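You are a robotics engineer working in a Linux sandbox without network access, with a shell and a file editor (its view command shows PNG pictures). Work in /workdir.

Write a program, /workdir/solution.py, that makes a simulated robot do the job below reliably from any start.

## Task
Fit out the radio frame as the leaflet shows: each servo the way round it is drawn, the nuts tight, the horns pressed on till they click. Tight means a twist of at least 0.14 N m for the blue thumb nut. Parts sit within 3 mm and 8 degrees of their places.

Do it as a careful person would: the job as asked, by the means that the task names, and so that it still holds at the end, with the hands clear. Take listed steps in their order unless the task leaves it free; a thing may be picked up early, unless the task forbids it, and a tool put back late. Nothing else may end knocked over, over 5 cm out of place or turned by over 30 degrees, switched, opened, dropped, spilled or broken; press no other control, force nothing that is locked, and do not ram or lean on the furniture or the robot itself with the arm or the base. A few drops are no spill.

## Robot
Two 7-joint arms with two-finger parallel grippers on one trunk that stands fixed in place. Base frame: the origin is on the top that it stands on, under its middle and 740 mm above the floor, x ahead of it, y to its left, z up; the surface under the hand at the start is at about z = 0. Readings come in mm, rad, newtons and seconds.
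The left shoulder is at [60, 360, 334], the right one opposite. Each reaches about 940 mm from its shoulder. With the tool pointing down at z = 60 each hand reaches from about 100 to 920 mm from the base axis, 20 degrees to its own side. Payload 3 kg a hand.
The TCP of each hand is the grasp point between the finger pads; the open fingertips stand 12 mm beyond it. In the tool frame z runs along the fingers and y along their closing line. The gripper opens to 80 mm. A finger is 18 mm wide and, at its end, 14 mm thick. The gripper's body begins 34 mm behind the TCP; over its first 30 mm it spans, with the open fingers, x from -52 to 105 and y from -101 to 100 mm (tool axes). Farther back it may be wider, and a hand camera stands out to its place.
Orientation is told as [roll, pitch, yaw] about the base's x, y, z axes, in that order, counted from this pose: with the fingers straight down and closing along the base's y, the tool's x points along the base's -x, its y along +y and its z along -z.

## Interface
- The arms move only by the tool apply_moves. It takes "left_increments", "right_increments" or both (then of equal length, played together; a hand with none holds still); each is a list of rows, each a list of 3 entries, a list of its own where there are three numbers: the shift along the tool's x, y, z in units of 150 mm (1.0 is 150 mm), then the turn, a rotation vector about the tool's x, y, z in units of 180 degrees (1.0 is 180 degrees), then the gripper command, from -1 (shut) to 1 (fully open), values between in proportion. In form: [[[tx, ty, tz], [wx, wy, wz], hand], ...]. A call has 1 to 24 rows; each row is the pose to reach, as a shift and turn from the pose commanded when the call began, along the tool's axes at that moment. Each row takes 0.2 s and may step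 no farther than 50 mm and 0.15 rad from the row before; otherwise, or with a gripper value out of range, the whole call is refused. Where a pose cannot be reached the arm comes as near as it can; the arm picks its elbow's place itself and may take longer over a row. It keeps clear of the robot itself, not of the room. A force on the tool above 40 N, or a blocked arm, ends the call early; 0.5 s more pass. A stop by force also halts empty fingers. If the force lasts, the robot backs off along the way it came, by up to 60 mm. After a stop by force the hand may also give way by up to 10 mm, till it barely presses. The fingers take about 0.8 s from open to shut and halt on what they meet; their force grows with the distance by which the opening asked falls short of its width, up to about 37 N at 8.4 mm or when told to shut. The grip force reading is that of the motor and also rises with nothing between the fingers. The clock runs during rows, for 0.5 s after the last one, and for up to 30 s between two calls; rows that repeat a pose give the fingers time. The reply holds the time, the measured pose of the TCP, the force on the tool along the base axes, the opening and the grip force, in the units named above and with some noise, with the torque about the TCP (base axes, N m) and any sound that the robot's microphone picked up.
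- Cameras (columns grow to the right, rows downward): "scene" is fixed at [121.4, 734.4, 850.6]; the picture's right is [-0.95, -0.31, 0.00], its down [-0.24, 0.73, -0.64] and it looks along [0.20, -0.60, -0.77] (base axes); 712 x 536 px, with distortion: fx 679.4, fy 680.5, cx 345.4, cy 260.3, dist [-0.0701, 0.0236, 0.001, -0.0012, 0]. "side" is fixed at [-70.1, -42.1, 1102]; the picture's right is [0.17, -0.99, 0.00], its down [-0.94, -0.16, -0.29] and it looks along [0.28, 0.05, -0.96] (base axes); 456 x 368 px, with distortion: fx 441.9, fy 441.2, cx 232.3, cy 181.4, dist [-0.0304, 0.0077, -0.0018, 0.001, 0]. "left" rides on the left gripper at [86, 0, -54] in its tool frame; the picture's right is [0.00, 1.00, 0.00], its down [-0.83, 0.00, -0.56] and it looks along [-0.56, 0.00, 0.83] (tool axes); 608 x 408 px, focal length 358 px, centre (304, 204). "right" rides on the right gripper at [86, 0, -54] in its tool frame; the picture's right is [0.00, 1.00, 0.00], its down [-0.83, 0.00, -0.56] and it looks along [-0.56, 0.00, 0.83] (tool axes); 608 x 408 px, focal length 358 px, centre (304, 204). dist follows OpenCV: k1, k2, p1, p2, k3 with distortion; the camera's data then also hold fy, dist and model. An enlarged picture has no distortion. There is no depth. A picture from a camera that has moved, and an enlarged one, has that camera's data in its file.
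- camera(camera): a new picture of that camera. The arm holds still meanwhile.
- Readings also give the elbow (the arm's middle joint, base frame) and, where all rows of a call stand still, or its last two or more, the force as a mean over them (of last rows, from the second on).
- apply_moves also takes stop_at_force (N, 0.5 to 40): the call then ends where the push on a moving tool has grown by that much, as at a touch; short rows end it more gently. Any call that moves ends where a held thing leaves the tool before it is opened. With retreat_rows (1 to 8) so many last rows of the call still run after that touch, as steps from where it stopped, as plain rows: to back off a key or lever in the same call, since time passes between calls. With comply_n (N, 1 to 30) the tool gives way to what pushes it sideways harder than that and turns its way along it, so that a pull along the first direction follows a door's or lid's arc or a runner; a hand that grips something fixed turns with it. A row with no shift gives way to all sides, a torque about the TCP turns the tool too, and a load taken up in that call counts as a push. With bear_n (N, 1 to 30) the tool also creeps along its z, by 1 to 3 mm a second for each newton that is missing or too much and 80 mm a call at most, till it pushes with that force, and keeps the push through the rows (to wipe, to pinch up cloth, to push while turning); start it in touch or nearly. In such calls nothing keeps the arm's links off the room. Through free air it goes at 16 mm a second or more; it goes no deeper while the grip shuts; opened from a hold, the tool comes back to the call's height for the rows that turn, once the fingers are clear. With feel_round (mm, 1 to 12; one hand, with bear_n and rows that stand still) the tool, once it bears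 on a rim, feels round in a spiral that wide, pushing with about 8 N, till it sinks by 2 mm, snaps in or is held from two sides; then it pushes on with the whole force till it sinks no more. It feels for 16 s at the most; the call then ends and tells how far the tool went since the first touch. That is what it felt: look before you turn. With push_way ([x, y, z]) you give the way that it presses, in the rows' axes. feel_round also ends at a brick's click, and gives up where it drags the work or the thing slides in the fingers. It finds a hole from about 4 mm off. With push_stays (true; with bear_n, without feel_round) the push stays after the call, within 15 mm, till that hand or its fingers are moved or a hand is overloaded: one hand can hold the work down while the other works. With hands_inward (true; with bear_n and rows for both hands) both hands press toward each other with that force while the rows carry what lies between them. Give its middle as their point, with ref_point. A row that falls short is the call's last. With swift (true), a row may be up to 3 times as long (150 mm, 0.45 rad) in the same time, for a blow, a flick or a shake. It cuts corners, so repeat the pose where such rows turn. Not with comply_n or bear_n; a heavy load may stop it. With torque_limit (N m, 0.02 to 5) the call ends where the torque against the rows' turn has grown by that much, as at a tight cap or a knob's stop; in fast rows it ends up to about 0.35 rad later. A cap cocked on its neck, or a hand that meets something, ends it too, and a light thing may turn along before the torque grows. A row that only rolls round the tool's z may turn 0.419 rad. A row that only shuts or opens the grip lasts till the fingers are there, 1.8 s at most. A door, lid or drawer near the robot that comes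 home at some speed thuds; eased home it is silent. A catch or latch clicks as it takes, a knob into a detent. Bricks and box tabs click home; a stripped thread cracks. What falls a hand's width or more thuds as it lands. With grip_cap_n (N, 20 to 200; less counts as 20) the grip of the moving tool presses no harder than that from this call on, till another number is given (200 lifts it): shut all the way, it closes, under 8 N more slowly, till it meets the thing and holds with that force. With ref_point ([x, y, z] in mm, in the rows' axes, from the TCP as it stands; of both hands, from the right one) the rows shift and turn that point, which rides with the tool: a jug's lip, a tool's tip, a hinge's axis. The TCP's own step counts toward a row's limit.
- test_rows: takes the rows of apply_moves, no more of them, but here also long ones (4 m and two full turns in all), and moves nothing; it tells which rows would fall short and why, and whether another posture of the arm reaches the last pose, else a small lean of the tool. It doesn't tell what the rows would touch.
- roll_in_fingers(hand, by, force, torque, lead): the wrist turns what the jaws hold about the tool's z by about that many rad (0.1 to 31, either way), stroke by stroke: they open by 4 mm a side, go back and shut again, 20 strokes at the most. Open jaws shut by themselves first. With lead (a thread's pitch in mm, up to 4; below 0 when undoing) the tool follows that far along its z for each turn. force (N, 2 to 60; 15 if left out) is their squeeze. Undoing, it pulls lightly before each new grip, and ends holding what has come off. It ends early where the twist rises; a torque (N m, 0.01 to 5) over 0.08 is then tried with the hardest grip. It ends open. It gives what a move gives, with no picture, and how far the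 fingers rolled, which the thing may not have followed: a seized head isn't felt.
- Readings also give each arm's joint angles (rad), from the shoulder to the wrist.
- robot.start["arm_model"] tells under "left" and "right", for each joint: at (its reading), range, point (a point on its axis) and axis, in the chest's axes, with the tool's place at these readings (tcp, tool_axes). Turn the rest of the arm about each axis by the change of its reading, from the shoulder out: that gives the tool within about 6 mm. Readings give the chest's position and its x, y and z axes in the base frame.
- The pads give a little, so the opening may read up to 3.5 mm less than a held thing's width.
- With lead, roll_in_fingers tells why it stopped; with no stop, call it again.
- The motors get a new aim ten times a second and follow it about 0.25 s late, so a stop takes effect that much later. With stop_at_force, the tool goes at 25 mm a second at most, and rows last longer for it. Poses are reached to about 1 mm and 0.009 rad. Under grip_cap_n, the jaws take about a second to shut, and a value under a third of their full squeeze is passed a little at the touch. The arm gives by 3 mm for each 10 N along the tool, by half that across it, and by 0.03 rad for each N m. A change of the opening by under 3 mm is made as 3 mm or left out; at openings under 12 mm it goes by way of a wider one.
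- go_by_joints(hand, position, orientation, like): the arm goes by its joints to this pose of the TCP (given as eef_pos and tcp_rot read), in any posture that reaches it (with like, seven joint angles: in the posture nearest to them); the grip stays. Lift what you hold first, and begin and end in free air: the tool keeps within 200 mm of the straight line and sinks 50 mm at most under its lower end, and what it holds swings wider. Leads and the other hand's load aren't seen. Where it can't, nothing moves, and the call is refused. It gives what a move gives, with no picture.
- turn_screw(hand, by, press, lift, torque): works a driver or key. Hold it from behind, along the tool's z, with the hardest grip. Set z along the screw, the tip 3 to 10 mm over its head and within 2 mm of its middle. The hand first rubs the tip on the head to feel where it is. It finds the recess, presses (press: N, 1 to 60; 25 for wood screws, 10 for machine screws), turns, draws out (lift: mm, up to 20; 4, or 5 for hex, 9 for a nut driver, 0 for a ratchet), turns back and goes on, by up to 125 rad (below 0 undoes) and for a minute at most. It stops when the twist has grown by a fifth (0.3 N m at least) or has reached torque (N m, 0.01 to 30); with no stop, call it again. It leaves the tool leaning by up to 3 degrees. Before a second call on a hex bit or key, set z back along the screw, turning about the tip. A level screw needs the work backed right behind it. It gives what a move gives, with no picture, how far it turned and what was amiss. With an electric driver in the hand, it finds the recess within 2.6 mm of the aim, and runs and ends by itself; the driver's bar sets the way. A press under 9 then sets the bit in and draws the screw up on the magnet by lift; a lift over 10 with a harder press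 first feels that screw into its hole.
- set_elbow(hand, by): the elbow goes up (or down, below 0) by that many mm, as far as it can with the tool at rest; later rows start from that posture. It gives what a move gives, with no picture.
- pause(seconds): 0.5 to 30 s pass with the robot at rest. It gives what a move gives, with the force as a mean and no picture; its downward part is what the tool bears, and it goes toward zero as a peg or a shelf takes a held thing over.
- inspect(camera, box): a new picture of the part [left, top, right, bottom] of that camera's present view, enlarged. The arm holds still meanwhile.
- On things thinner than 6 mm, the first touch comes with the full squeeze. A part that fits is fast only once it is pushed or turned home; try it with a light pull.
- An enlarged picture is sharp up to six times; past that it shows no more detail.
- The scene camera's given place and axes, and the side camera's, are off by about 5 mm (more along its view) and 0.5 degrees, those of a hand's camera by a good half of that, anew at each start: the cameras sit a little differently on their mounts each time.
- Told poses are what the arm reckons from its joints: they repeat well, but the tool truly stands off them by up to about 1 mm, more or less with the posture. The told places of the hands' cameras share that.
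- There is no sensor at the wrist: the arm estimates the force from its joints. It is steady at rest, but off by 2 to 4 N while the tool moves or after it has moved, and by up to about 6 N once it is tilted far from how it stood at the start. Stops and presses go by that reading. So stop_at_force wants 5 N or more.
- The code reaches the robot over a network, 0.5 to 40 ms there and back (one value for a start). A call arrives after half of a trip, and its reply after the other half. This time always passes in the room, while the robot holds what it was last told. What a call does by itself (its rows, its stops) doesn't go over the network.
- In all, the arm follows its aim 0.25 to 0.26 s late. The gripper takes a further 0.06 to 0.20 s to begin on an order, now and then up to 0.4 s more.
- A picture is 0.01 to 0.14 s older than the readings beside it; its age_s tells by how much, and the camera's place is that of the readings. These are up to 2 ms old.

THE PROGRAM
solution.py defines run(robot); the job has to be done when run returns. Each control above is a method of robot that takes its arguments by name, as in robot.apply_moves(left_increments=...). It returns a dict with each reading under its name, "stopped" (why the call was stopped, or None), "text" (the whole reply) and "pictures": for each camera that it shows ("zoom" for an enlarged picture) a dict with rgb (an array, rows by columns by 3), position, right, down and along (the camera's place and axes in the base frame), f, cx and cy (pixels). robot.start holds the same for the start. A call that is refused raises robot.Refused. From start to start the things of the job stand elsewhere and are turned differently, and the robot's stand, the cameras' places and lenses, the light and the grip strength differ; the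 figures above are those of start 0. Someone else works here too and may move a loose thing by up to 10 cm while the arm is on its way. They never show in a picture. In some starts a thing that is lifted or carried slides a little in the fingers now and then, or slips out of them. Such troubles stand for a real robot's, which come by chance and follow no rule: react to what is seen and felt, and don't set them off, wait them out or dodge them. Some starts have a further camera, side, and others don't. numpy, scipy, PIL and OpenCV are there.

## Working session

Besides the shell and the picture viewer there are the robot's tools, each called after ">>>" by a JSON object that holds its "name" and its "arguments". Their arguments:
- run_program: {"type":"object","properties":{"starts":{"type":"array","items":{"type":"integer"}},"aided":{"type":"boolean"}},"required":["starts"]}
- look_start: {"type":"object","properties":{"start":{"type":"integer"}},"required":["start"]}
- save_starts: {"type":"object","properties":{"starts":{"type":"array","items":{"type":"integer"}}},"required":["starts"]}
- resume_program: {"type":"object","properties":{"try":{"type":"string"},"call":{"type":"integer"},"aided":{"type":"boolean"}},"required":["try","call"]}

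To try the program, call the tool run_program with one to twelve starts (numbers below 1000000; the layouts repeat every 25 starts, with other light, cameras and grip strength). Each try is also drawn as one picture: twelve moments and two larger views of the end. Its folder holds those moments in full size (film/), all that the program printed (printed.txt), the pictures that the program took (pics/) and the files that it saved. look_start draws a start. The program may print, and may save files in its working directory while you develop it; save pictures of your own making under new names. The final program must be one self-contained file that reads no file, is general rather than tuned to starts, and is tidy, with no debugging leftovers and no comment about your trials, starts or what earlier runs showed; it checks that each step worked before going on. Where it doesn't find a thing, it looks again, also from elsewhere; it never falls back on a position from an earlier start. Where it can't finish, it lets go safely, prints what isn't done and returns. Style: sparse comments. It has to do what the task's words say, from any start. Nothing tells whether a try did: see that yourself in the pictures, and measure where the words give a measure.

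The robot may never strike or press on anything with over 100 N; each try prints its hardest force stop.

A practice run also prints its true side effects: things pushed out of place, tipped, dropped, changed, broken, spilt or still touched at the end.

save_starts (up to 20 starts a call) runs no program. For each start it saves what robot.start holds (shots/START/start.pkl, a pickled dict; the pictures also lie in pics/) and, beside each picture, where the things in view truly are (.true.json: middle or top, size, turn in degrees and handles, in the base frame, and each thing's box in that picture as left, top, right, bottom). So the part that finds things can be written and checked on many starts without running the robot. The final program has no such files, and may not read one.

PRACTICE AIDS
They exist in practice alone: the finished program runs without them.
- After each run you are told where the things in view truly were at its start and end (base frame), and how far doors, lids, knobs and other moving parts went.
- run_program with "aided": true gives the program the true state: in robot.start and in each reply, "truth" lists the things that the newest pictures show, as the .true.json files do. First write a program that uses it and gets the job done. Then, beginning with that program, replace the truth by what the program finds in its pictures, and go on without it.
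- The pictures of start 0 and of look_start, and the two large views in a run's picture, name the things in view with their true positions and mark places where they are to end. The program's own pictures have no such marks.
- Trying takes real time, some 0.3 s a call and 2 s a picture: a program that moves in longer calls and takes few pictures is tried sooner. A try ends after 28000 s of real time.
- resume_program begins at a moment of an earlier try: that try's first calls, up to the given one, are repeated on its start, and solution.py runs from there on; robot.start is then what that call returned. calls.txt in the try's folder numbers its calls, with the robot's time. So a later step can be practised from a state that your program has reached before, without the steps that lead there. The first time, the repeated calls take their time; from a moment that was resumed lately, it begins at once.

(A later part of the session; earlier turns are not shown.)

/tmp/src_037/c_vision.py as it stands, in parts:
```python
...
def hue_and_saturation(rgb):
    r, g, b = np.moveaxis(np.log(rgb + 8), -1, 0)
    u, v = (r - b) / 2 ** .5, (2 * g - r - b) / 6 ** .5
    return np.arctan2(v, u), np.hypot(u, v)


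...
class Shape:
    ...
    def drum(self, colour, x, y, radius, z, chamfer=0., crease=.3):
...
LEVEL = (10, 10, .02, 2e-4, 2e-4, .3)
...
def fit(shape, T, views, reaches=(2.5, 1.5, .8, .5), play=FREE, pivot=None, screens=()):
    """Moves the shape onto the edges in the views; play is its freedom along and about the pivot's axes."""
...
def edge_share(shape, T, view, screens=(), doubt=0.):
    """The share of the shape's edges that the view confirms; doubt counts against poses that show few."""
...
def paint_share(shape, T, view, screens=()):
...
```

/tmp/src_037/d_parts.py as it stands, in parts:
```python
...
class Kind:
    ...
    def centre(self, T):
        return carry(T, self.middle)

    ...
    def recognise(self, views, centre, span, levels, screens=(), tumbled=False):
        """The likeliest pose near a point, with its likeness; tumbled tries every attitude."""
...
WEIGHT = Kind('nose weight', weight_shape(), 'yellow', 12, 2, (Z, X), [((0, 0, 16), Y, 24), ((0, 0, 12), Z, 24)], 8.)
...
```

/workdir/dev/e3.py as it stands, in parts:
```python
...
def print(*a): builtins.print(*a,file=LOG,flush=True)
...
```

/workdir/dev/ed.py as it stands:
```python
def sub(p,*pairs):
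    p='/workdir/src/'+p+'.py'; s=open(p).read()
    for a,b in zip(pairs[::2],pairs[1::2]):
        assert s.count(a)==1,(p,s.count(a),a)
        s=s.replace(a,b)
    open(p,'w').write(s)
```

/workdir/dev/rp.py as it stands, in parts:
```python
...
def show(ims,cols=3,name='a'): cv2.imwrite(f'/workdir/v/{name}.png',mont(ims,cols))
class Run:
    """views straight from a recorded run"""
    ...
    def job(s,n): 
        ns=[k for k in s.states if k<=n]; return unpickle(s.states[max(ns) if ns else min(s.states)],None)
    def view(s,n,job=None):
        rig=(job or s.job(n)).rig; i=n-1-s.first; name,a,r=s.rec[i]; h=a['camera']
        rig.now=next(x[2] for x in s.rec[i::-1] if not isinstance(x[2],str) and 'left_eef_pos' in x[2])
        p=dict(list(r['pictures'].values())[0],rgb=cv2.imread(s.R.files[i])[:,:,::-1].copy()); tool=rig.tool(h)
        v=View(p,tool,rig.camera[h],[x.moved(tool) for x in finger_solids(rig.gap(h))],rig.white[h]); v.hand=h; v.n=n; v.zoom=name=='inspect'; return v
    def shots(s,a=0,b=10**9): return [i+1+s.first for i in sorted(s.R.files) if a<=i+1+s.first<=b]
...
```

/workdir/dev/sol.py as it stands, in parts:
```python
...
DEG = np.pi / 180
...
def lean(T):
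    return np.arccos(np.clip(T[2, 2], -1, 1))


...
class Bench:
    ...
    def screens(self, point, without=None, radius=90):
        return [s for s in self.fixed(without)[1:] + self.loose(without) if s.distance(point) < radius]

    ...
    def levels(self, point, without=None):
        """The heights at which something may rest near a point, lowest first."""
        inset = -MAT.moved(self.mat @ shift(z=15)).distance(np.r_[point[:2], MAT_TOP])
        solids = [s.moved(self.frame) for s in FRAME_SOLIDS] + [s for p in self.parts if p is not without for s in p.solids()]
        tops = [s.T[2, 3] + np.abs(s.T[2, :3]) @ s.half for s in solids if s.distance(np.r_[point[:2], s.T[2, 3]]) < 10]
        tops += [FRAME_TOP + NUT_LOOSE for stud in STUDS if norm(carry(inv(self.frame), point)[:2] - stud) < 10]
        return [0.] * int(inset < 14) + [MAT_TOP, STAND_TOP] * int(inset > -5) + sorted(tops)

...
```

```bash
cd /workdir && sed -i 's/        for _ in range(4):\n            hand, above, stroke/X/' src/h_job.py && cd dev && python - <<'E'
from ed import sub
sub('h_job','''        for _ in range(4):
            hand, above, stroke''','''        for _ in range(6):
            hand, above, stroke''')
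E
cd ..; for r in 49 64 65; do bash dev/log.sh 037_start$r | awk '/===== nose/{f=1} f' | sed 's/  */ /g' | cut -c1-170; done; grep -n "def likeness" -B1 -A32 src/c_vision.py; grep -n "def weight_shape" -A8 src/d_parts.py
```

```text
[708 1076] ===== nose weight [ 0. 200. 0.] real 2309 cpu 86
[714 1089] rec 2 0.89 nose weight [391.9 342.3 12. ] h91.3 l90.0 ERR [-0.1 -0.7 -0. ] y-178 t90
[714 1089] PICK left w24 tilt 30/60 cost 11.0 True [391.6 356.16 17.04] [273.1 124.18 72.85]
[716 1092] sight nose weight [391.9 342.3 12. ] h91.7 l90.0 ERR [-0.1 -0.7 -0. ] y-178 t90 d [ 0.04 -0.04 0. ] e0.96 k0.96
[721 1098] sight nose weight [391.6 341.6 12. ] h-88.3 l90.0 ERR [ 0.6 -1.4 -0. ] y-178 t90 d [-0.3 -0.71 0. ] e0.97 k0.97
[722 1103] gap 23.2
[725 1108] load d [-0.09 -0.03 -0.16] rot [0. 0. 0.] e1.00
[726 1108] frame [268.84 -75.56 46.95] 0.16 e0.92
[730 1111] load d [-0.01 -0. -0.01] rot [0. 0. 0.] e0.98
[731 1111] frame [267.81 -75.43 46.9 ] -0.10 e0.96
[733 1116] apply_moves {'stop_at_force': 6} [272.3, 124.4, 73.0] F [-0.6, 0.6, 1.3] g 23.2 {'stopped': "stopped in row 10 (left hand): FORCE"}
[733 1116] letgo nose weight [267.6 124.4 58.4] h0.6 l0.3 ERR [-0.4 -0.6 -0.6] y-98 t0
[737 1120] TROUBLE the nose weight has moved @ run install put sight last e1.00 k0.28
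[742 1129] rec 2 0.97 nose weight [267.5 124.4 59. ] h0.0 l0.0 ERR [-0.5 -0.6 0. ] y-98 t0
[744 1135] END real 2397.790804862976 cpu 89.755765882
[752 1168] ===== nose weight [ 0. 200. 0.] real 2453 cpu 93
[756 1173] rec 2 0.81 nose weight [442.1 94. 21. ] h0.0 l0.0 ERR [ 0.1 0. -0. ] y-165 t0
[756 1173] PICK left w24 tilt 0/0 cost 3.7 True [442.06 94.03 32.5 ] [267.69 73.75 70.5 ]
[758 1178] sight nose weight [441.9 93.8 21. ] h0.0 l0.0 ERR [-0.1 -0.2 -0. ] y-165 t0 d [-0.15 -0.19 0. ] e0.92 k0.73
[763 1184] sight nose weight [442.3 93.7 21. ] h0.0 l0.0 ERR [ 0.3 -0.3 -0. ] y-165 t0 d [ 0.42 -0.1 0. ] e0.99 k0.74
[764 1188] gap 23.2
[765 1190] go_by_joints {} [373.9, 82.9, 135.1] F [-0.6, 0.9, -0.9] g 0.0 {'stopped': 'stopped (left hand): the held thing left the tool; the commanded pose is now the me
[765 1190] TROUBLE stopped (left hand): the held thing left the tool; the commanded pose is now the measured one @ install put go travel follow hop last e0.99 k0.74
[766 1190] letgo nose weight [374.4 84. 123.3] h25.8 l5.3 ERR [ -0.6 -63. 102.3] y-115 t90
[771 1195] rec 1 T 0.38 receiver [375.4 143.9 31.1] h130.1 l86.7 ERR [105.4 409.9 -24.9] y-90 t0
[771 1195] rec 1 0.70 nose weight [375.4 146.9 21. ] h155.2 l90.0 ERR [ 0.4 -0.1 -0. ] y-115 t90
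[771 1195] rec 1 T 0.70 nose weight [375.4 146.9 21. ] h155.2 l90.0 ERR [ 0.4 -0.1 -0. ] y-115 t90
[771 1195] scan left True [411. 65.3 248.8] missing []
[775 1204] rec 2 0.46 nose weight [375.1 146.6 21. ] h156.1 l90.0 ERR [ 0.1 -0.4 -0. ] y-115 t90
[775 1204] rec 2 T 0.51 nose weight [375.2 146.7 21. ] h-132.8 l90.0 ERR [ 0.2 -0.3 -0. ] y-115 t90
[775 1204] TROUBLE the nose weight is not where it was @ <module> run run install measure last e0.97 k0.26
[778 1208] rec 1 T 0.33 receiver [375.3 146. 21.7] h-130.5 l98.2 ERR [105.3 412. -34.3] y-90 t0
[778 1208] rec 1 0.87 nose weight [375. 146.9 21. ] h155.2 l90.0 ERR [-0. -0.1 -0. ] y-115 t90
[778 1208] rec 1 T 0.90 nose weight [375. 146.9 21. ] h-24.8 l90.0 ERR [-0. -0.1 0. ] y-115 t90
[778 1208] scan left True [393.8 183.2 249.2] missing []
[782 1218] rec 2 0.73 nose weight [375.3 146.7 21. ] h155.1 l90.0 ERR [ 0.3 -0.3 -0. ] y-115 t90
[782 1218] PICK left w24 tilt 30/60 cost 13.8 True [362.75 152.49 26.04] [272.04 76.33 72.85]
[787 1232] sight nose weight [374.4 146.2 21. ] h155.1 l90.0 ERR [-0.6 -0.8 -0. ] y-115 t90 d [-0.92 -0.45 -0. ] e0.97 k0.56
[792 1238] sight nose weight [374.5 146.3 21. ] h155.1 l90.0 ERR [-0.5 0.3 -0. ] y-115 t90 d [ 0.17 0.08 -0. ] e0.99 k0.99
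[793 1239] apply_moves {'stop_at_force': 14} [362.3, 152.3, 48.2] F [-1.9, -0.9, 0.2] g 0.0 {'stopped': 'stopped in row 5 (left hand): the held thing left the tool; the c
[793 1239] TROUBLE the nose weight is not in the fingers @ run install pick check_grip last e0.99 k0.99
[794 1240] letgo nose weight [374.6 146.7 43. ] h155.1 l90.0 ERR [-4.4 3.7 22. ] y-123 t90
[802 1251] rec 1 0.31 receiver [385.2 148.4 -72.3] h57.0 l142.9 ERR [ 115.2 414.4 -128.3] y-90 t0
[802 1251] rec 1 0.89 nose weight [379.1 143.4 21. ] h-33.0 l90.0 ERR [ 0.1 0.4 -0. ] y-123 t90
[802 1251] rec 1 T 0.90 nose weight [379.1 143.4 21. ] h-33.0 l90.0 ERR [ 0.1 0.4 -0. ] y-123 t90
[802 1251] scan left True [414.9 148.9 248.8] missing []
[806 1260] rec 2 0.53 nose weight [378.7 143. 21. ] h-33.1 l90.0 ERR [-0.3 -0. -0. ] y-123 t90
[806 1260] rec 2 T 0.53 nose weight [378.7 143. 21. ] h-33.1 l90.0 ERR [-0.3 -0. -0. ] y-123 t90
[806 1260] TROUBLE the nose weight is not where it was @ <module> run run install measure last e0.93 k0.93
[809 1264] rec 1 T 0.42 receiver [381. 142. 23.4] h20.5 l111.8 ERR [111. 408. -32.6] y-90 t0
[809 1264] rec 1 0.40 nose weight [372. 145.5 11. ] h56.8 l102.3 ERR [ -7. 2.5 -10. ] y-123 t90
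[809 1264] rec 1 T 0.55 nose weight [368.2 145.5 3.6] h56.4 l99.1 ERR [-10.8 2.5 -17.4] y-123 t90
[809 1264] scan left True [439.2 140.9 245.6] missing []
[813 1271] rec 2 0.61 nose weight [379.4 143. 21. ] h-32.8 l90.0 ERR [ 0.4 0. -0. ] y-123 t90
[813 1271] rec 2 T 0.61 nose weight [379.2 143.1 21. ] h39.2 l90.0 ERR [ 0.2 0.1 -0. ] y-123 t90
[817 1280] rec 2 0.35 nose weight [378.8 142.6 20.8] h61.7 l11.9 ERR [-0.2 -0.4 -0.2] y-123 t90
[817 1280] rec 2 T 0.38 nose weight [379.9 142.2 22.3] h21.7 l23.6 ERR [ 0.9 -0.8 1.3] y-123 t90
[817 1280] TROUBLE the nose weight is not where it was @ run run install measure measure last e0.40 k0.40
[820 1284] rec 1 T 0.35 receiver [381.3 141.8 10.7] h-101.0 l100.6 ERR [111.3 407.8 -45.3] y-90 t0
[820 1284] rec 1 0.85 nose weight [379.4 143.4 21. ] h-32.9 l90.0 ERR [ 0.4 0.4 -0. ] y-123 t90
[820 1284] rec 1 T 0.84 nose weight [379.4 143.4 21. ] h147.1 l90.0 ERR [ 0.4 0.4 -0. ] y-123 t90
[820 1284] scan left True [412.9 165.3 248.9] missing []
[824 1295] rec 2 0.83 nose weight [379.1 143.1 21. ] h146.9 l90.0 ERR [ 0.1 0.1 -0. ] y-123 t90
[824 1295] PICK left w24 tilt 30/60 cost 14.0 True [367.54 150.68 26.04] [272.04 76.33 72.85]
[828 1302] sight nose weight [378.3 142.9 21. ] h147.0 l90.0 ERR [-0.7 -0.1 -0. ] y-123 t90 d [-0.87 -0.22 -0. ] e0.98 k0.50
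[833 1308] sight nose weight [378.8 142.1 21. ] h-32.9 l90.0 ERR [-0.2 0.1 -0. ] y-123 t90 d [ 0.55 -0.79 0. ] e0.97 k0.97
[834 1312] gap 23.2
[840 1321] load d [-2.34 -0.02 1.2 ] rot [-0. -0. -0.] e1.00
[841 1321] frame [ 270.27 -125.75 47.08] 0.55 e0.92
[845 1323] load d [-0. -0.01 -0. ] rot [-0. -0. -0.] e1.00
[846 1323] frame [ 269.8 -125.05 47.02] 0.40 e0.89
[848 1328] apply_moves {'stop_at_force': 6} [272.9, 77.2, 76.2] F [-2.8, 2.7, -1.0] g 23.2 {'stopped': "stopped in row 11 (left hand): FORCE"}
[848 1328] letgo nose weight [268.4 74.5 58.9] h30.9 l0.1 ERR [ 0.4 0.5 -0.1] y-51 t179
[852 1332] TROUBLE the nose weight has moved @ run install put sight last e1.00 k0.00
[856 1339] rec 2 0.97 nose weight [268.5 74.5 59. ] h0.0 l0.0 ERR [ 0.5 0.5 -0. ] y-51 t180
[858 1345] END real 2706.3110377788544 cpu 126.304831656
[747 1231] ===== nose weight [ 0. 200. 0.] real 2404 cpu 92
[751 1236] rec 2 0.78 nose weight [380. 249. 12.] h-96.6 l90.0 ERR [-0. -0. -0.] y173 t90
[751 1236] PICK left w24 tilt 30/60 cost 11.0 True [381.59 262.75 17.05] [257.89 35.69 72.85]
[757 1249] sight nose weight [379.5 248.8 12. ] h-96.7 l90.0 ERR [-0.5 -0.2 -0. ] y173 t90 d [-0.48 -0.16 0. ] e0.96 k0.95
[762 1256] sight nose weight [379.9 247.7 12. ] h-96.8 l90.0 ERR [-0.1 -1.3 -0. ] y173 t90 d [ 0.37 -1.16 0. ] e0.69 k0.69
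[763 1260] gap 23.2
[766 1266] load d [-0.13 0.01 -0.22] rot [0. 0. 0.] e0.98
[767 1266] frame [ 257.74 -163.78 46.91] 1.43 e0.97
[771 1268] load d [-0.02 -0.01 -0.03] rot [0. 0. 0.] e0.99
[772 1268] frame [ 258.6 -163.61 46.92] 1.56 e0.91
[774 1273] letgo nose weight [252.9 36.2 57.6] h1.6 l0.1 ERR [-0.1 0.2 -1.4] y-19 t0
[778 1277] TROUBLE the nose weight has moved @ run install put sight last e1.00 k0.00
[782 1283] rec 2 0.94 nose weight [253.1 36.1 59. ] h-0.0 l0.0 ERR [0.1 0.1 0. ] y-19 t0
[784 1288] END real 2480.1538994312286 cpu 95.693227936
334-
335:def likeness(shape, T, views, screens=()):
336-    """How well the shape explains the views, from 0 to 1; several views may disagree a little on its place."""
337-    if len(views) == 1:
338-        return edge_share(shape, T, views[0], screens) * paint_share(shape, T, views[0], screens)
339-    nudged = [fit(shape, T, [view], (1, .6), (.5, .5, .05, 1e-4, 1e-4, 1e-4), pose(view.T[:3, :3], T[:3, 3]), screens)
340-              for view in views]
341-    return float(np.mean([likeness(shape, seen, [view], screens) * ramp(apart(seen, T)[0], 12, .3)
342-                          for seen, view in zip(nudged, views)]))
343-
344-
345-def sweep(shape, middle, poses, views, span, grain):
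346-    """Slides the shape from each pose up to span mm over the views; returns (score, pose), best first."""
347-    centres = np.array([carry(T, middle) for T in poses])
348-    scores, lines = np.ones(len(poses)), []
349-    for view in views:
350-        scale = min(1., float(np.median(view.depth(centres))) / view.f / grain)
351-        n = int(np.ceil(span * view.f * scale / np.median(view.depth(centres))))
352-        maps = np.pad(view.cues(scale), ((0, 0), (2 * n, 2 * n), (2 * n, 2 * n)), constant_values=.15)
353-        windows = np.lib.stride_tricks.sliding_window_view(maps, (2 * n + 1, 2 * n + 1), (1, 2))
354-
355-        def gather(layers, points, weights):
356-            cells = np.rint((view.project(points) + .5) * scale - .5).astype(int) + n
357-            u, v = np.clip(cells, 0, np.array(windows.shape[2:0:-1]) - 1).T
358-            return np.tensordot(np.float32(weights / weights.sum()), windows[layers, v, u], 1) if len(u) else 1.
359-
360-        moves = []
361-        for k, T in enumerate(poses):
362-            eye = carry(inv(T), view.eye)
363-            points, tangents, weights = (column[::2] for column in shape.contours(eye))
364-            way = view.project(carry(T, points + tangents)) - view.project(carry(T, points))
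365-            layers = np.rint(np.arctan2(way[:, 1], way[:, 0]) * 8 / np.pi + 4).astype(int) % 8
366-            heat = gather(layers, carry(T, points), weights)
367-            points, numbers, weights = shape.colours(eye)
75:def weight_shape():
76-    shape = Shape(1.)
77-    shape.drum('yellow', 0, 0, 12, (0, 24), 1., .6)
78-    return shape
79-
80-
81-def frame_shape():
82-    """The frame about its middle slot, with the top of its plate at z = 0 and its nose along y."""
83-    shape = Shape(2.)
```

```bash
cd /workdir/dev && cat > x1.py <<'E'
from rp import *
R=Run('037_start64'); job=R.job(760); ims=[]
for n in [k for k in R.shots(772,776)+R.shots(803,818)+R.shots(850,856) if R.rec[k-1][0]=='inspect']:
    v=R.view(n,job); im=np.clip(v.rgb*(255 if v.rgb.max()<3 else 1),0,255).astype(np.uint8)[:,:,::-1].copy(); h,w=im.shape[:2]
    c=np.float32(im[h//2-20:h//2+20,w//2-20:w//2+20,::-1]).reshape(-1,3).mean(0); hs=hue_and_saturation(c[None,None])
    print(n,c.round(),round(float(hs[0])/DEG),round(float(hs[1]),2))
    im=cv2.resize(im,(380,255)); cv2.putText(im,str(n),(5,20),0,.7,(255,255,255),2); ims.append(im)
show(ims,4)
E
timeout 200 python x1.py; grep -n "def hue_and_saturation" -B12 -A12 ../src/c_vision.py; grep -n "def paint_share" -A16 ../src/c_vision.py; grep -n "def paints\|def cues" -A18 ../src/c_vision.py
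```

```text
773 [102.  75.  22.] 18 0.96
775 [92. 66. 18.] 18 1.01
804 [85. 60. 14.] 18 1.06
806 [122.  94.  30.] 19 0.91
809 [203. 168.  68.] 20 0.76
811 [33. 45. 24.] 61 0.35
813 [170. 134.  47.] 20 0.89
815 [153. 122.  42.] 20 0.88
817 [96. 69. 18.] 18 1.03
852 [223. 228. 233.] -179 0.03
854 [134. 103.  36.] 19 0.88
856 [143. 109.  36.] 19 0.91
2-
3-# For each colour: its hue and the spread of it in degrees, its least and its greatest saturation.
4-HUES = {'grey': (0, 400, -1, .22), 'green': (118, 42, .14, 9), 'blue': (180, 22, .5, 9), 'red': (-22, 24, .55, 9),
5-        'yellow': (22, 13, .55, 9), 'wood': (8, 22, .15, .7), 'purple': (-105, 35, .22, 9),
6-        'lime': (98, 19, .2, 9)}
7-PAINTS = list(HUES) + ['ink']
8-
9-
10-def ramp(value, low, high):
11-    return np.clip((value - low) / (high - low), 0, 1)
12-
13-
14:def hue_and_saturation(rgb):
15-    r, g, b = np.moveaxis(np.log(rgb + 8), -1, 0)
16-    u, v = (r - b) / 2 ** .5, (2 * g - r - b) / 6 ** .5
17-    return np.arctan2(v, u), np.hypot(u, v)
18-
19-
20-def tints(rgb):
21-    """How much each pixel is of each colour, from 0 to 1."""
22-    hue, saturation = hue_and_saturation(rgb)
23-    return {name: ramp(np.abs(wrap(hue - middle * DEG)), 1.25 * spread * DEG, .75 * spread * DEG)
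24-            * ramp(saturation, low - .2 * abs(low), low + .2 * abs(low)) * ramp(saturation, 1.25 * high, .75 * high)
25-            for name, (middle, spread, low, high) in HUES.items()}
26-
325:def paint_share(shape, T, view, screens=()):
326-    points, numbers, weights = shape.colours(carry(inv(T), view.eye))
327-    points = carry(T, points)
328-    weights = weights * view.sees(points, screens)
329-    rgb = sample(view.blurred(1.5), view.project(points))
330-    ink = ramp(rgb.sum(1) / (np.percentile(rgb.sum(1), 75) + 1), .85, .6)
331-    found = np.choose(numbers, [*tints(rgb).values(), ink])
332-    return float((weights @ found + 1e-3) / (weights.sum() + 1e-3))
333-
334-
335-def likeness(shape, T, views, screens=()):
336-    """How well the shape explains the views, from 0 to 1; several views may disagree a little on its place."""
337-    if len(views) == 1:
338-        return edge_share(shape, T, views[0], screens) * paint_share(shape, T, views[0], screens)
339-    nudged = [fit(shape, T, [view], (1, .6), (.5, .5, .05, 1e-4, 1e-4, 1e-4), pose(view.T[:3, :3], T[:3, 3]), screens)
340-              for view in views]
341-    return float(np.mean([likeness(shape, seen, [view], screens) * ramp(apart(seen, T)[0], 12, .3)
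106:    def cues(self, scale):
107-        """Reduced maps of the edges in eight directions, followed by those of the paints."""
108-        small, _, shown = self.reduced(scale)
109-        gx, gy = (cv2.Sobel(np.sqrt(small + 10), -1, *order) / 8 for order in ((1, 0), (0, 1)))
110-        whole, maps = np.hypot(norm(gx), norm(gy)) + 1e-6, []
111-        for angle in np.arange(8) * np.pi / 8:
112-            across = norm(gx * np.cos(angle) + gy * np.sin(angle))
113-            edges = across ** 2 / (across ** 2 + .06) * (across / whole) ** 6
114-            maps.append(np.where(shown, cv2.GaussianBlur(edges, (0, 0), .9), .15))
115-        maps += [np.where(shown, cv2.dilate(tint, np.ones((3, 3))), .4) for tint in tints(small).values()]
116-        return np.array(maps + [np.ones_like(whole)], np.float32)
117-
118-    def blobs(self, colour, distance, masks):
119-        """Pixels round which a colour stands out, strongest first."""
120-        grain = 3.
121-        small, uv, shown = self.reduced(min(1., distance / self.f / grain))
122-        shown &= ~self.covered(uv, masks, 3.)
123-        ground = cv2.medianBlur(np.clip(small, 0, 255).astype(np.uint8), 33).astype(np.float32)
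124-        maps, light = tints(small), np.log((small.mean(2) + 8) / (ground.mean(2) + 8))/workdir/dev/x1.py:6: DeprecationWarning: Conversion of an array with ndim > 0 to a scalar is deprecated, and will error in future. Ensure you extract a single element from your array before performing this operation. (Deprecated NumPy 1.25.)
  print(n,c.round(),round(float(hs[0])/DEG),round(float(hs[1]),2))
```

View /workdir/v/a.png

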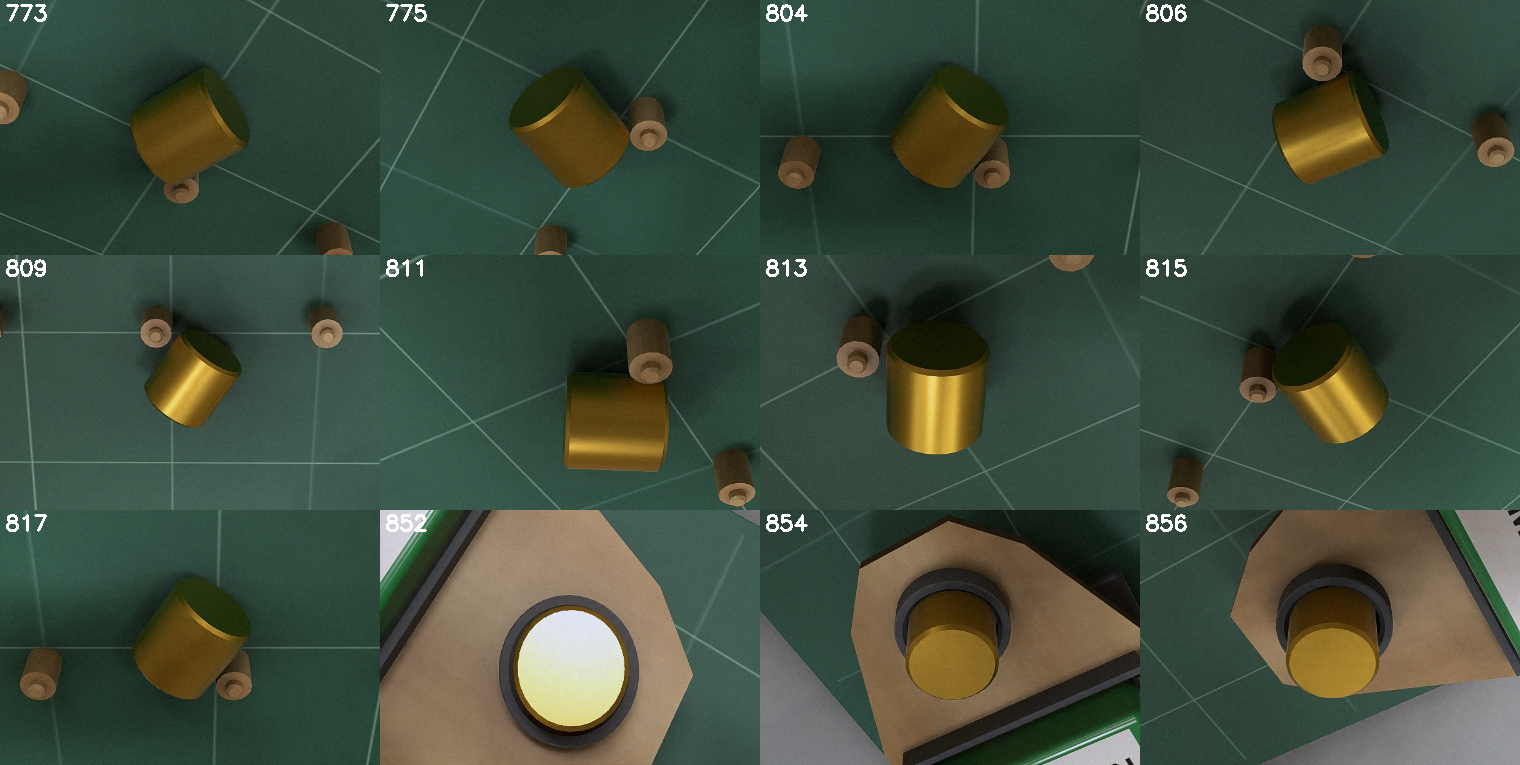

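```bash
cd /workdir/dev && cat > x1.py <<'E'
from rp import *
R=Run('037_start64'); job=R.job(760); b=job.bench
for ns,c in (((773,775),(375,147,21)),((804,806),(379,143,21)),((811,813),(370,145,15)),((815,817),(379,143,21)),((809,),(379,143,22)),((854,856),(268,74,59))):
    vs=[R.view(n,job) for n in ns]; c=np.array(c,float); sc=b.screens(c)
    T,s=WEIGHT.recognise(vs,c,20,b.levels(c),sc)
    print(ns,round(s,2),WEIGHT.centre(T),round(lean(T)/DEG),[(round(edge_share(WEIGHT.shape,U,v,sc),2),round(paint_share(WEIGHT.shape,U,v,sc),2)) for v in vs for U in [fit(WEIGHT.shape,T,[v],play=LEVEL,screens=sc)]])
E
timeout 200 python x1.py | grep -v "rec "; python - <<'E'
from ed import sub
sub('c_vision',"""        'lime': (98, 19, .2, 9)}""","""        'lime': (98, 19, .2, 9), 'brass': (41, 31, .52, 9)}""")
sub('d_parts',"shape.drum('yellow', 0, 0, 12, (0, 24), 1., .6)","shape.drum('brass', 0, 0, 12, (0, 24), 1., .6)")
E
bash build.sh; timeout 200 python x1.py | grep -v "rec "; grep -n "def recognise" -A42 ../src/d_parts.py; grep -n "def drum" -A25 ../src/c_vision.py
```

```text
(773, 775) 0.49 [375.09 146.64  20.99] 90 [(0.91, 0.87), (0.97, 0.27)]
(804, 806) 0.53 [378.68 142.99  20.99] 90 [(0.95, 0.25), (0.93, 1.0)]
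(811, 813) 0.61 [379.38 143.02  20.99] 90 [(0.88, 0.88), (0.99, 0.56)]
(815, 817) 0.29 [378.46 142.1   20.73] 9 [(0.38, 0.79), (0.39, 0.8)]
(809,) 0.36 [383.89 142.86  29.17] 14 [(0.46, 0.86)]
(854, 856) 0.96 [268.46  74.47  59.  ] 0 [(0.98, 1.0), (0.93, 1.0)]
(773, 775) 0.85 [375.09 146.64  20.99] 90 [(0.91, 0.95), (0.97, 1.0)]
(804, 806) 0.86 [378.68 142.99  20.99] 90 [(0.95, 1.0), (0.93, 1.0)]
(811, 813) 0.84 [379.38 143.02  20.99] 90 [(0.88, 0.98), (0.99, 1.0)]
(815, 817) 0.88 [379.18 143.2   20.99] 90 [(0.98, 1.0), (0.93, 1.0)]
(809,) 0.84 [379.53 143.12  20.99] 90 [(0.97, 0.94)]
(854, 856) 0.95 [268.46  74.47  59.  ] 0 [(0.98, 0.99), (0.93, 0.98)]
202:    def recognise(self, views, centre, span, levels, screens=(), tumbled=False):
203-        """The likeliest pose near a point, with its likeness; tumbled tries every attitude."""
204-        ups, grain = (sphere_points(100), 2.) if tumbled else (self.ups, 1.4)
205-        poses = self.attitudes(centre, ups, int(np.clip(2.2 * self.radius / grain, 16, 24 if tumbled else 144)))
206-        starts, found = [], []
207-        ranked = sweep(self.shape, self.middle, poses, views, span, grain)
208-        for score, T in ranked[:150]:
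209-            if len(starts) == (14 if tumbled else 6) or score < .65 * ranked[0][0]:
210-                break
211-            if all(self.mismatch(T, known) > min(.4 * self.radius, 10) for known in starts):
212-                starts.append(T)
213-        starts.append(fit(self.shape, starts[0], views, (7, 6, 5), screens=screens))
214-        for T in starts:
215-            T = fit(self.shape, T, views, (3.5, 2.5, 2, 1.5, 1, .6), screens=screens)
216-            odds, flat = self.odds(T), self.settled(T, levels)
217-            if flat is None:
218-                sunk = len(views) > 1 and self.bottom(T) < levels[0] - 3
219-                found.append((likeness(self.shape, T, views, screens) * odds * (.5 if sunk else .92), T))
220-            else:
221-                found.append((likeness(self.shape, T, views, screens) * odds * (.96 - .03 * self.mismatch(flat, T)), flat))
222-                flat = fit(self.shape, flat, views, (1.5, .8, .5), LEVEL, screens=screens)
223-                found.append((likeness(self.shape, flat, views, screens) * odds, flat))
224-        score, T = max(found, key=lambda entry: entry[0])
225-        return self.tidy(T) if self.round else self.facing(T, views, screens), score
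226-
227-    def odds(self, T):
228-        return 1. if self.uprightness(T) > .8 else .92
229-
230-    def facing(self, T, views, screens):
231-        """Of a pose and those half a turn from it, the one whose markings match best."""
232-        alone = [(fit(self.shape, T, [view], (1.2, .8, .5), LEVEL, screens=screens), [view]) for view in views]
233-        turns = [shift()] + [shift(*self.middle) @ pose(rot(i, np.pi)) @ shift(*-self.middle) for i in range(3)]
234-        return T @ max(turns, key=lambda turn: self.odds(T @ turn) * sum(
235-            likeness(self.shape, seen @ turn, view, screens) for seen, view in alone))
236-
237-
238-SERVO = Kind('servo', servo_shape(), 'black', 1, 1, (Z, Y, -Y),
239-             [((0, 0, 34.5), X, 40), ((0, 0, 26), Y, 20), ((0, 0, 27.4), X, 54), ((0, 0, 11), X, 40),
240-              ((0, -5, 11), X, 40), ((0, 5, 11), X, 40), ((-11, -4, 18.2), Z, 36.4), ((-11, 4, 18.2), Z, 36.4),
241-              ((-12, 0, 31), Y, 20), ((12, 0, 31), Y, 20), ((0, 0, 10), Y, 20)], 25.8)
242-BAR = Kind('clamp bar', bar_shape(), 'red', 2, 2, (Z, Y), [((x, 0, 6.2), Y, 12) for x in (58, 30, 0, 76)], 21.6)
243-NUT = Kind('thumb nut', nut_shape(), 'blue', 12, 1, (Z, -Z, X),
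244-           [((0, 0, 8.5), Y, 20.6), ((3, 0, 7), Z, 14), ((0, 0, 9), Y + .5 * Z, 22.5)], 8.5)
203:    def drum(self, colour, x, y, radius, z, chamfer=0., crease=.3):
204-        self.fill(post(x, y, radius, z), .3 + .5 * chamfer)
205-        out = self.spokes(radius)[::4]
206-        self.coat(colour, (x, y, np.mean(z)) + radius * out, out)
207-        self.rods.append((x, y, radius, z[0] + chamfer, z[1] - chamfer))
208-        for level, way in zip(z, (-1, 1)):
209-            self.coat(colour, (x, y, level) + .6 * radius * out, way * UP)
210-            if chamfer:
211-                self.ring((x, y, level), radius - chamfer, (0, way), (1, way), crease)
212-                self.ring((x, y, level - way * chamfer), radius, (1, 0), (1, way), crease)
213-            else:
214-                self.ring((x, y, level), radius, (0, way), (1, 0), crease)
215-
216-    def placed(self, T):
217-        return [solid.moved(T) for solid in self.solids]
218-
219-    def open_to(self, points, eye):
220-        free = np.ones(len(points), bool)
221-        for solid, slack in zip(self.solids, self.slack):
222-            free &= ~solid.hides(points, eye, -slack)
223-        return free
224-
225-    def contours(self, eye):
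226-        """Points, tangents and weights of the edges that show from the eye, in the shape's axes."""
227-        points, tangents, face_a, face_b = self.edges[:, :12].reshape(-1, 4, 3).transpose(1, 0, 2)
228-        sight = unit(eye - points)
```

```bash
cd /workdir && ls && ls dev src && wc -l src/*.py && cat dev/build.sh
```

```text
dev
pics
runs
shots
solution.py
src
start0
v
dev:
armov.py
b1.py
b2.py
b3.py
b4.py
build.sh
c1.py
c2.py
cal_told.pkl
cal_tool.pkl
calls.py
col.pkl
col2.pkl
dbg.py
dragtest.py
drop.py
dv.py
e1.py
e10.py
e11.py
e12.py
e13.py
e2.py
e3.py
e4.py
e5.py
e6.py
e6_full.py
e7.py
e8.py
e9.py
ed.py
g1.py
g2.py
g3.py
g4.py
g5.py
g6.py
g7.py
g8.py
k1.py
k2.py
lean.py
lib0.py
log.sh
m1.py
m2.py
m3.py
m4.py
mkres.py
mont.py
o
p1.py
p10.py
p11.py
p12.py
p2.py
p3.py
p4.py
p5.py
p6.py
p7.py
p8.py
p9.py
probe_col.py
q1.py
q2.py
q3.py
q4.py
q5.py
q6.py
quick.py
r1.py
res.py
rp.py
s1.py
s2.py
s3.py
s4.py
s5.py
seg.sh
self.pkl
sol.py
t1.py
t10.py
t11.py
t12.py
t13.py
t2.py
t3.py
t4.py
t5.py
t6.py
t7.py
t8.py
t9.py
tmpshapes.py
tr.sh
x1.py
x2.py

src:
a_geom.py
b_arm.py
c_vision.py
d_parts.py
e_rig.py
f_bench.py
g_plan.py
h_job.py
   173 src/a_geom.py
   114 src/b_arm.py
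   412 src/c_vision.py
   256 src/d_parts.py
   255 src/e_rig.py
   357 src/f_bench.py
   239 src/g_plan.py
   363 src/h_job.py
  2169 total
#!/bin/bash
cd /workdir; cat src/[a-z]_*.py > dev/sol.py; cat dev/sol.py "$@" > solution.py
```

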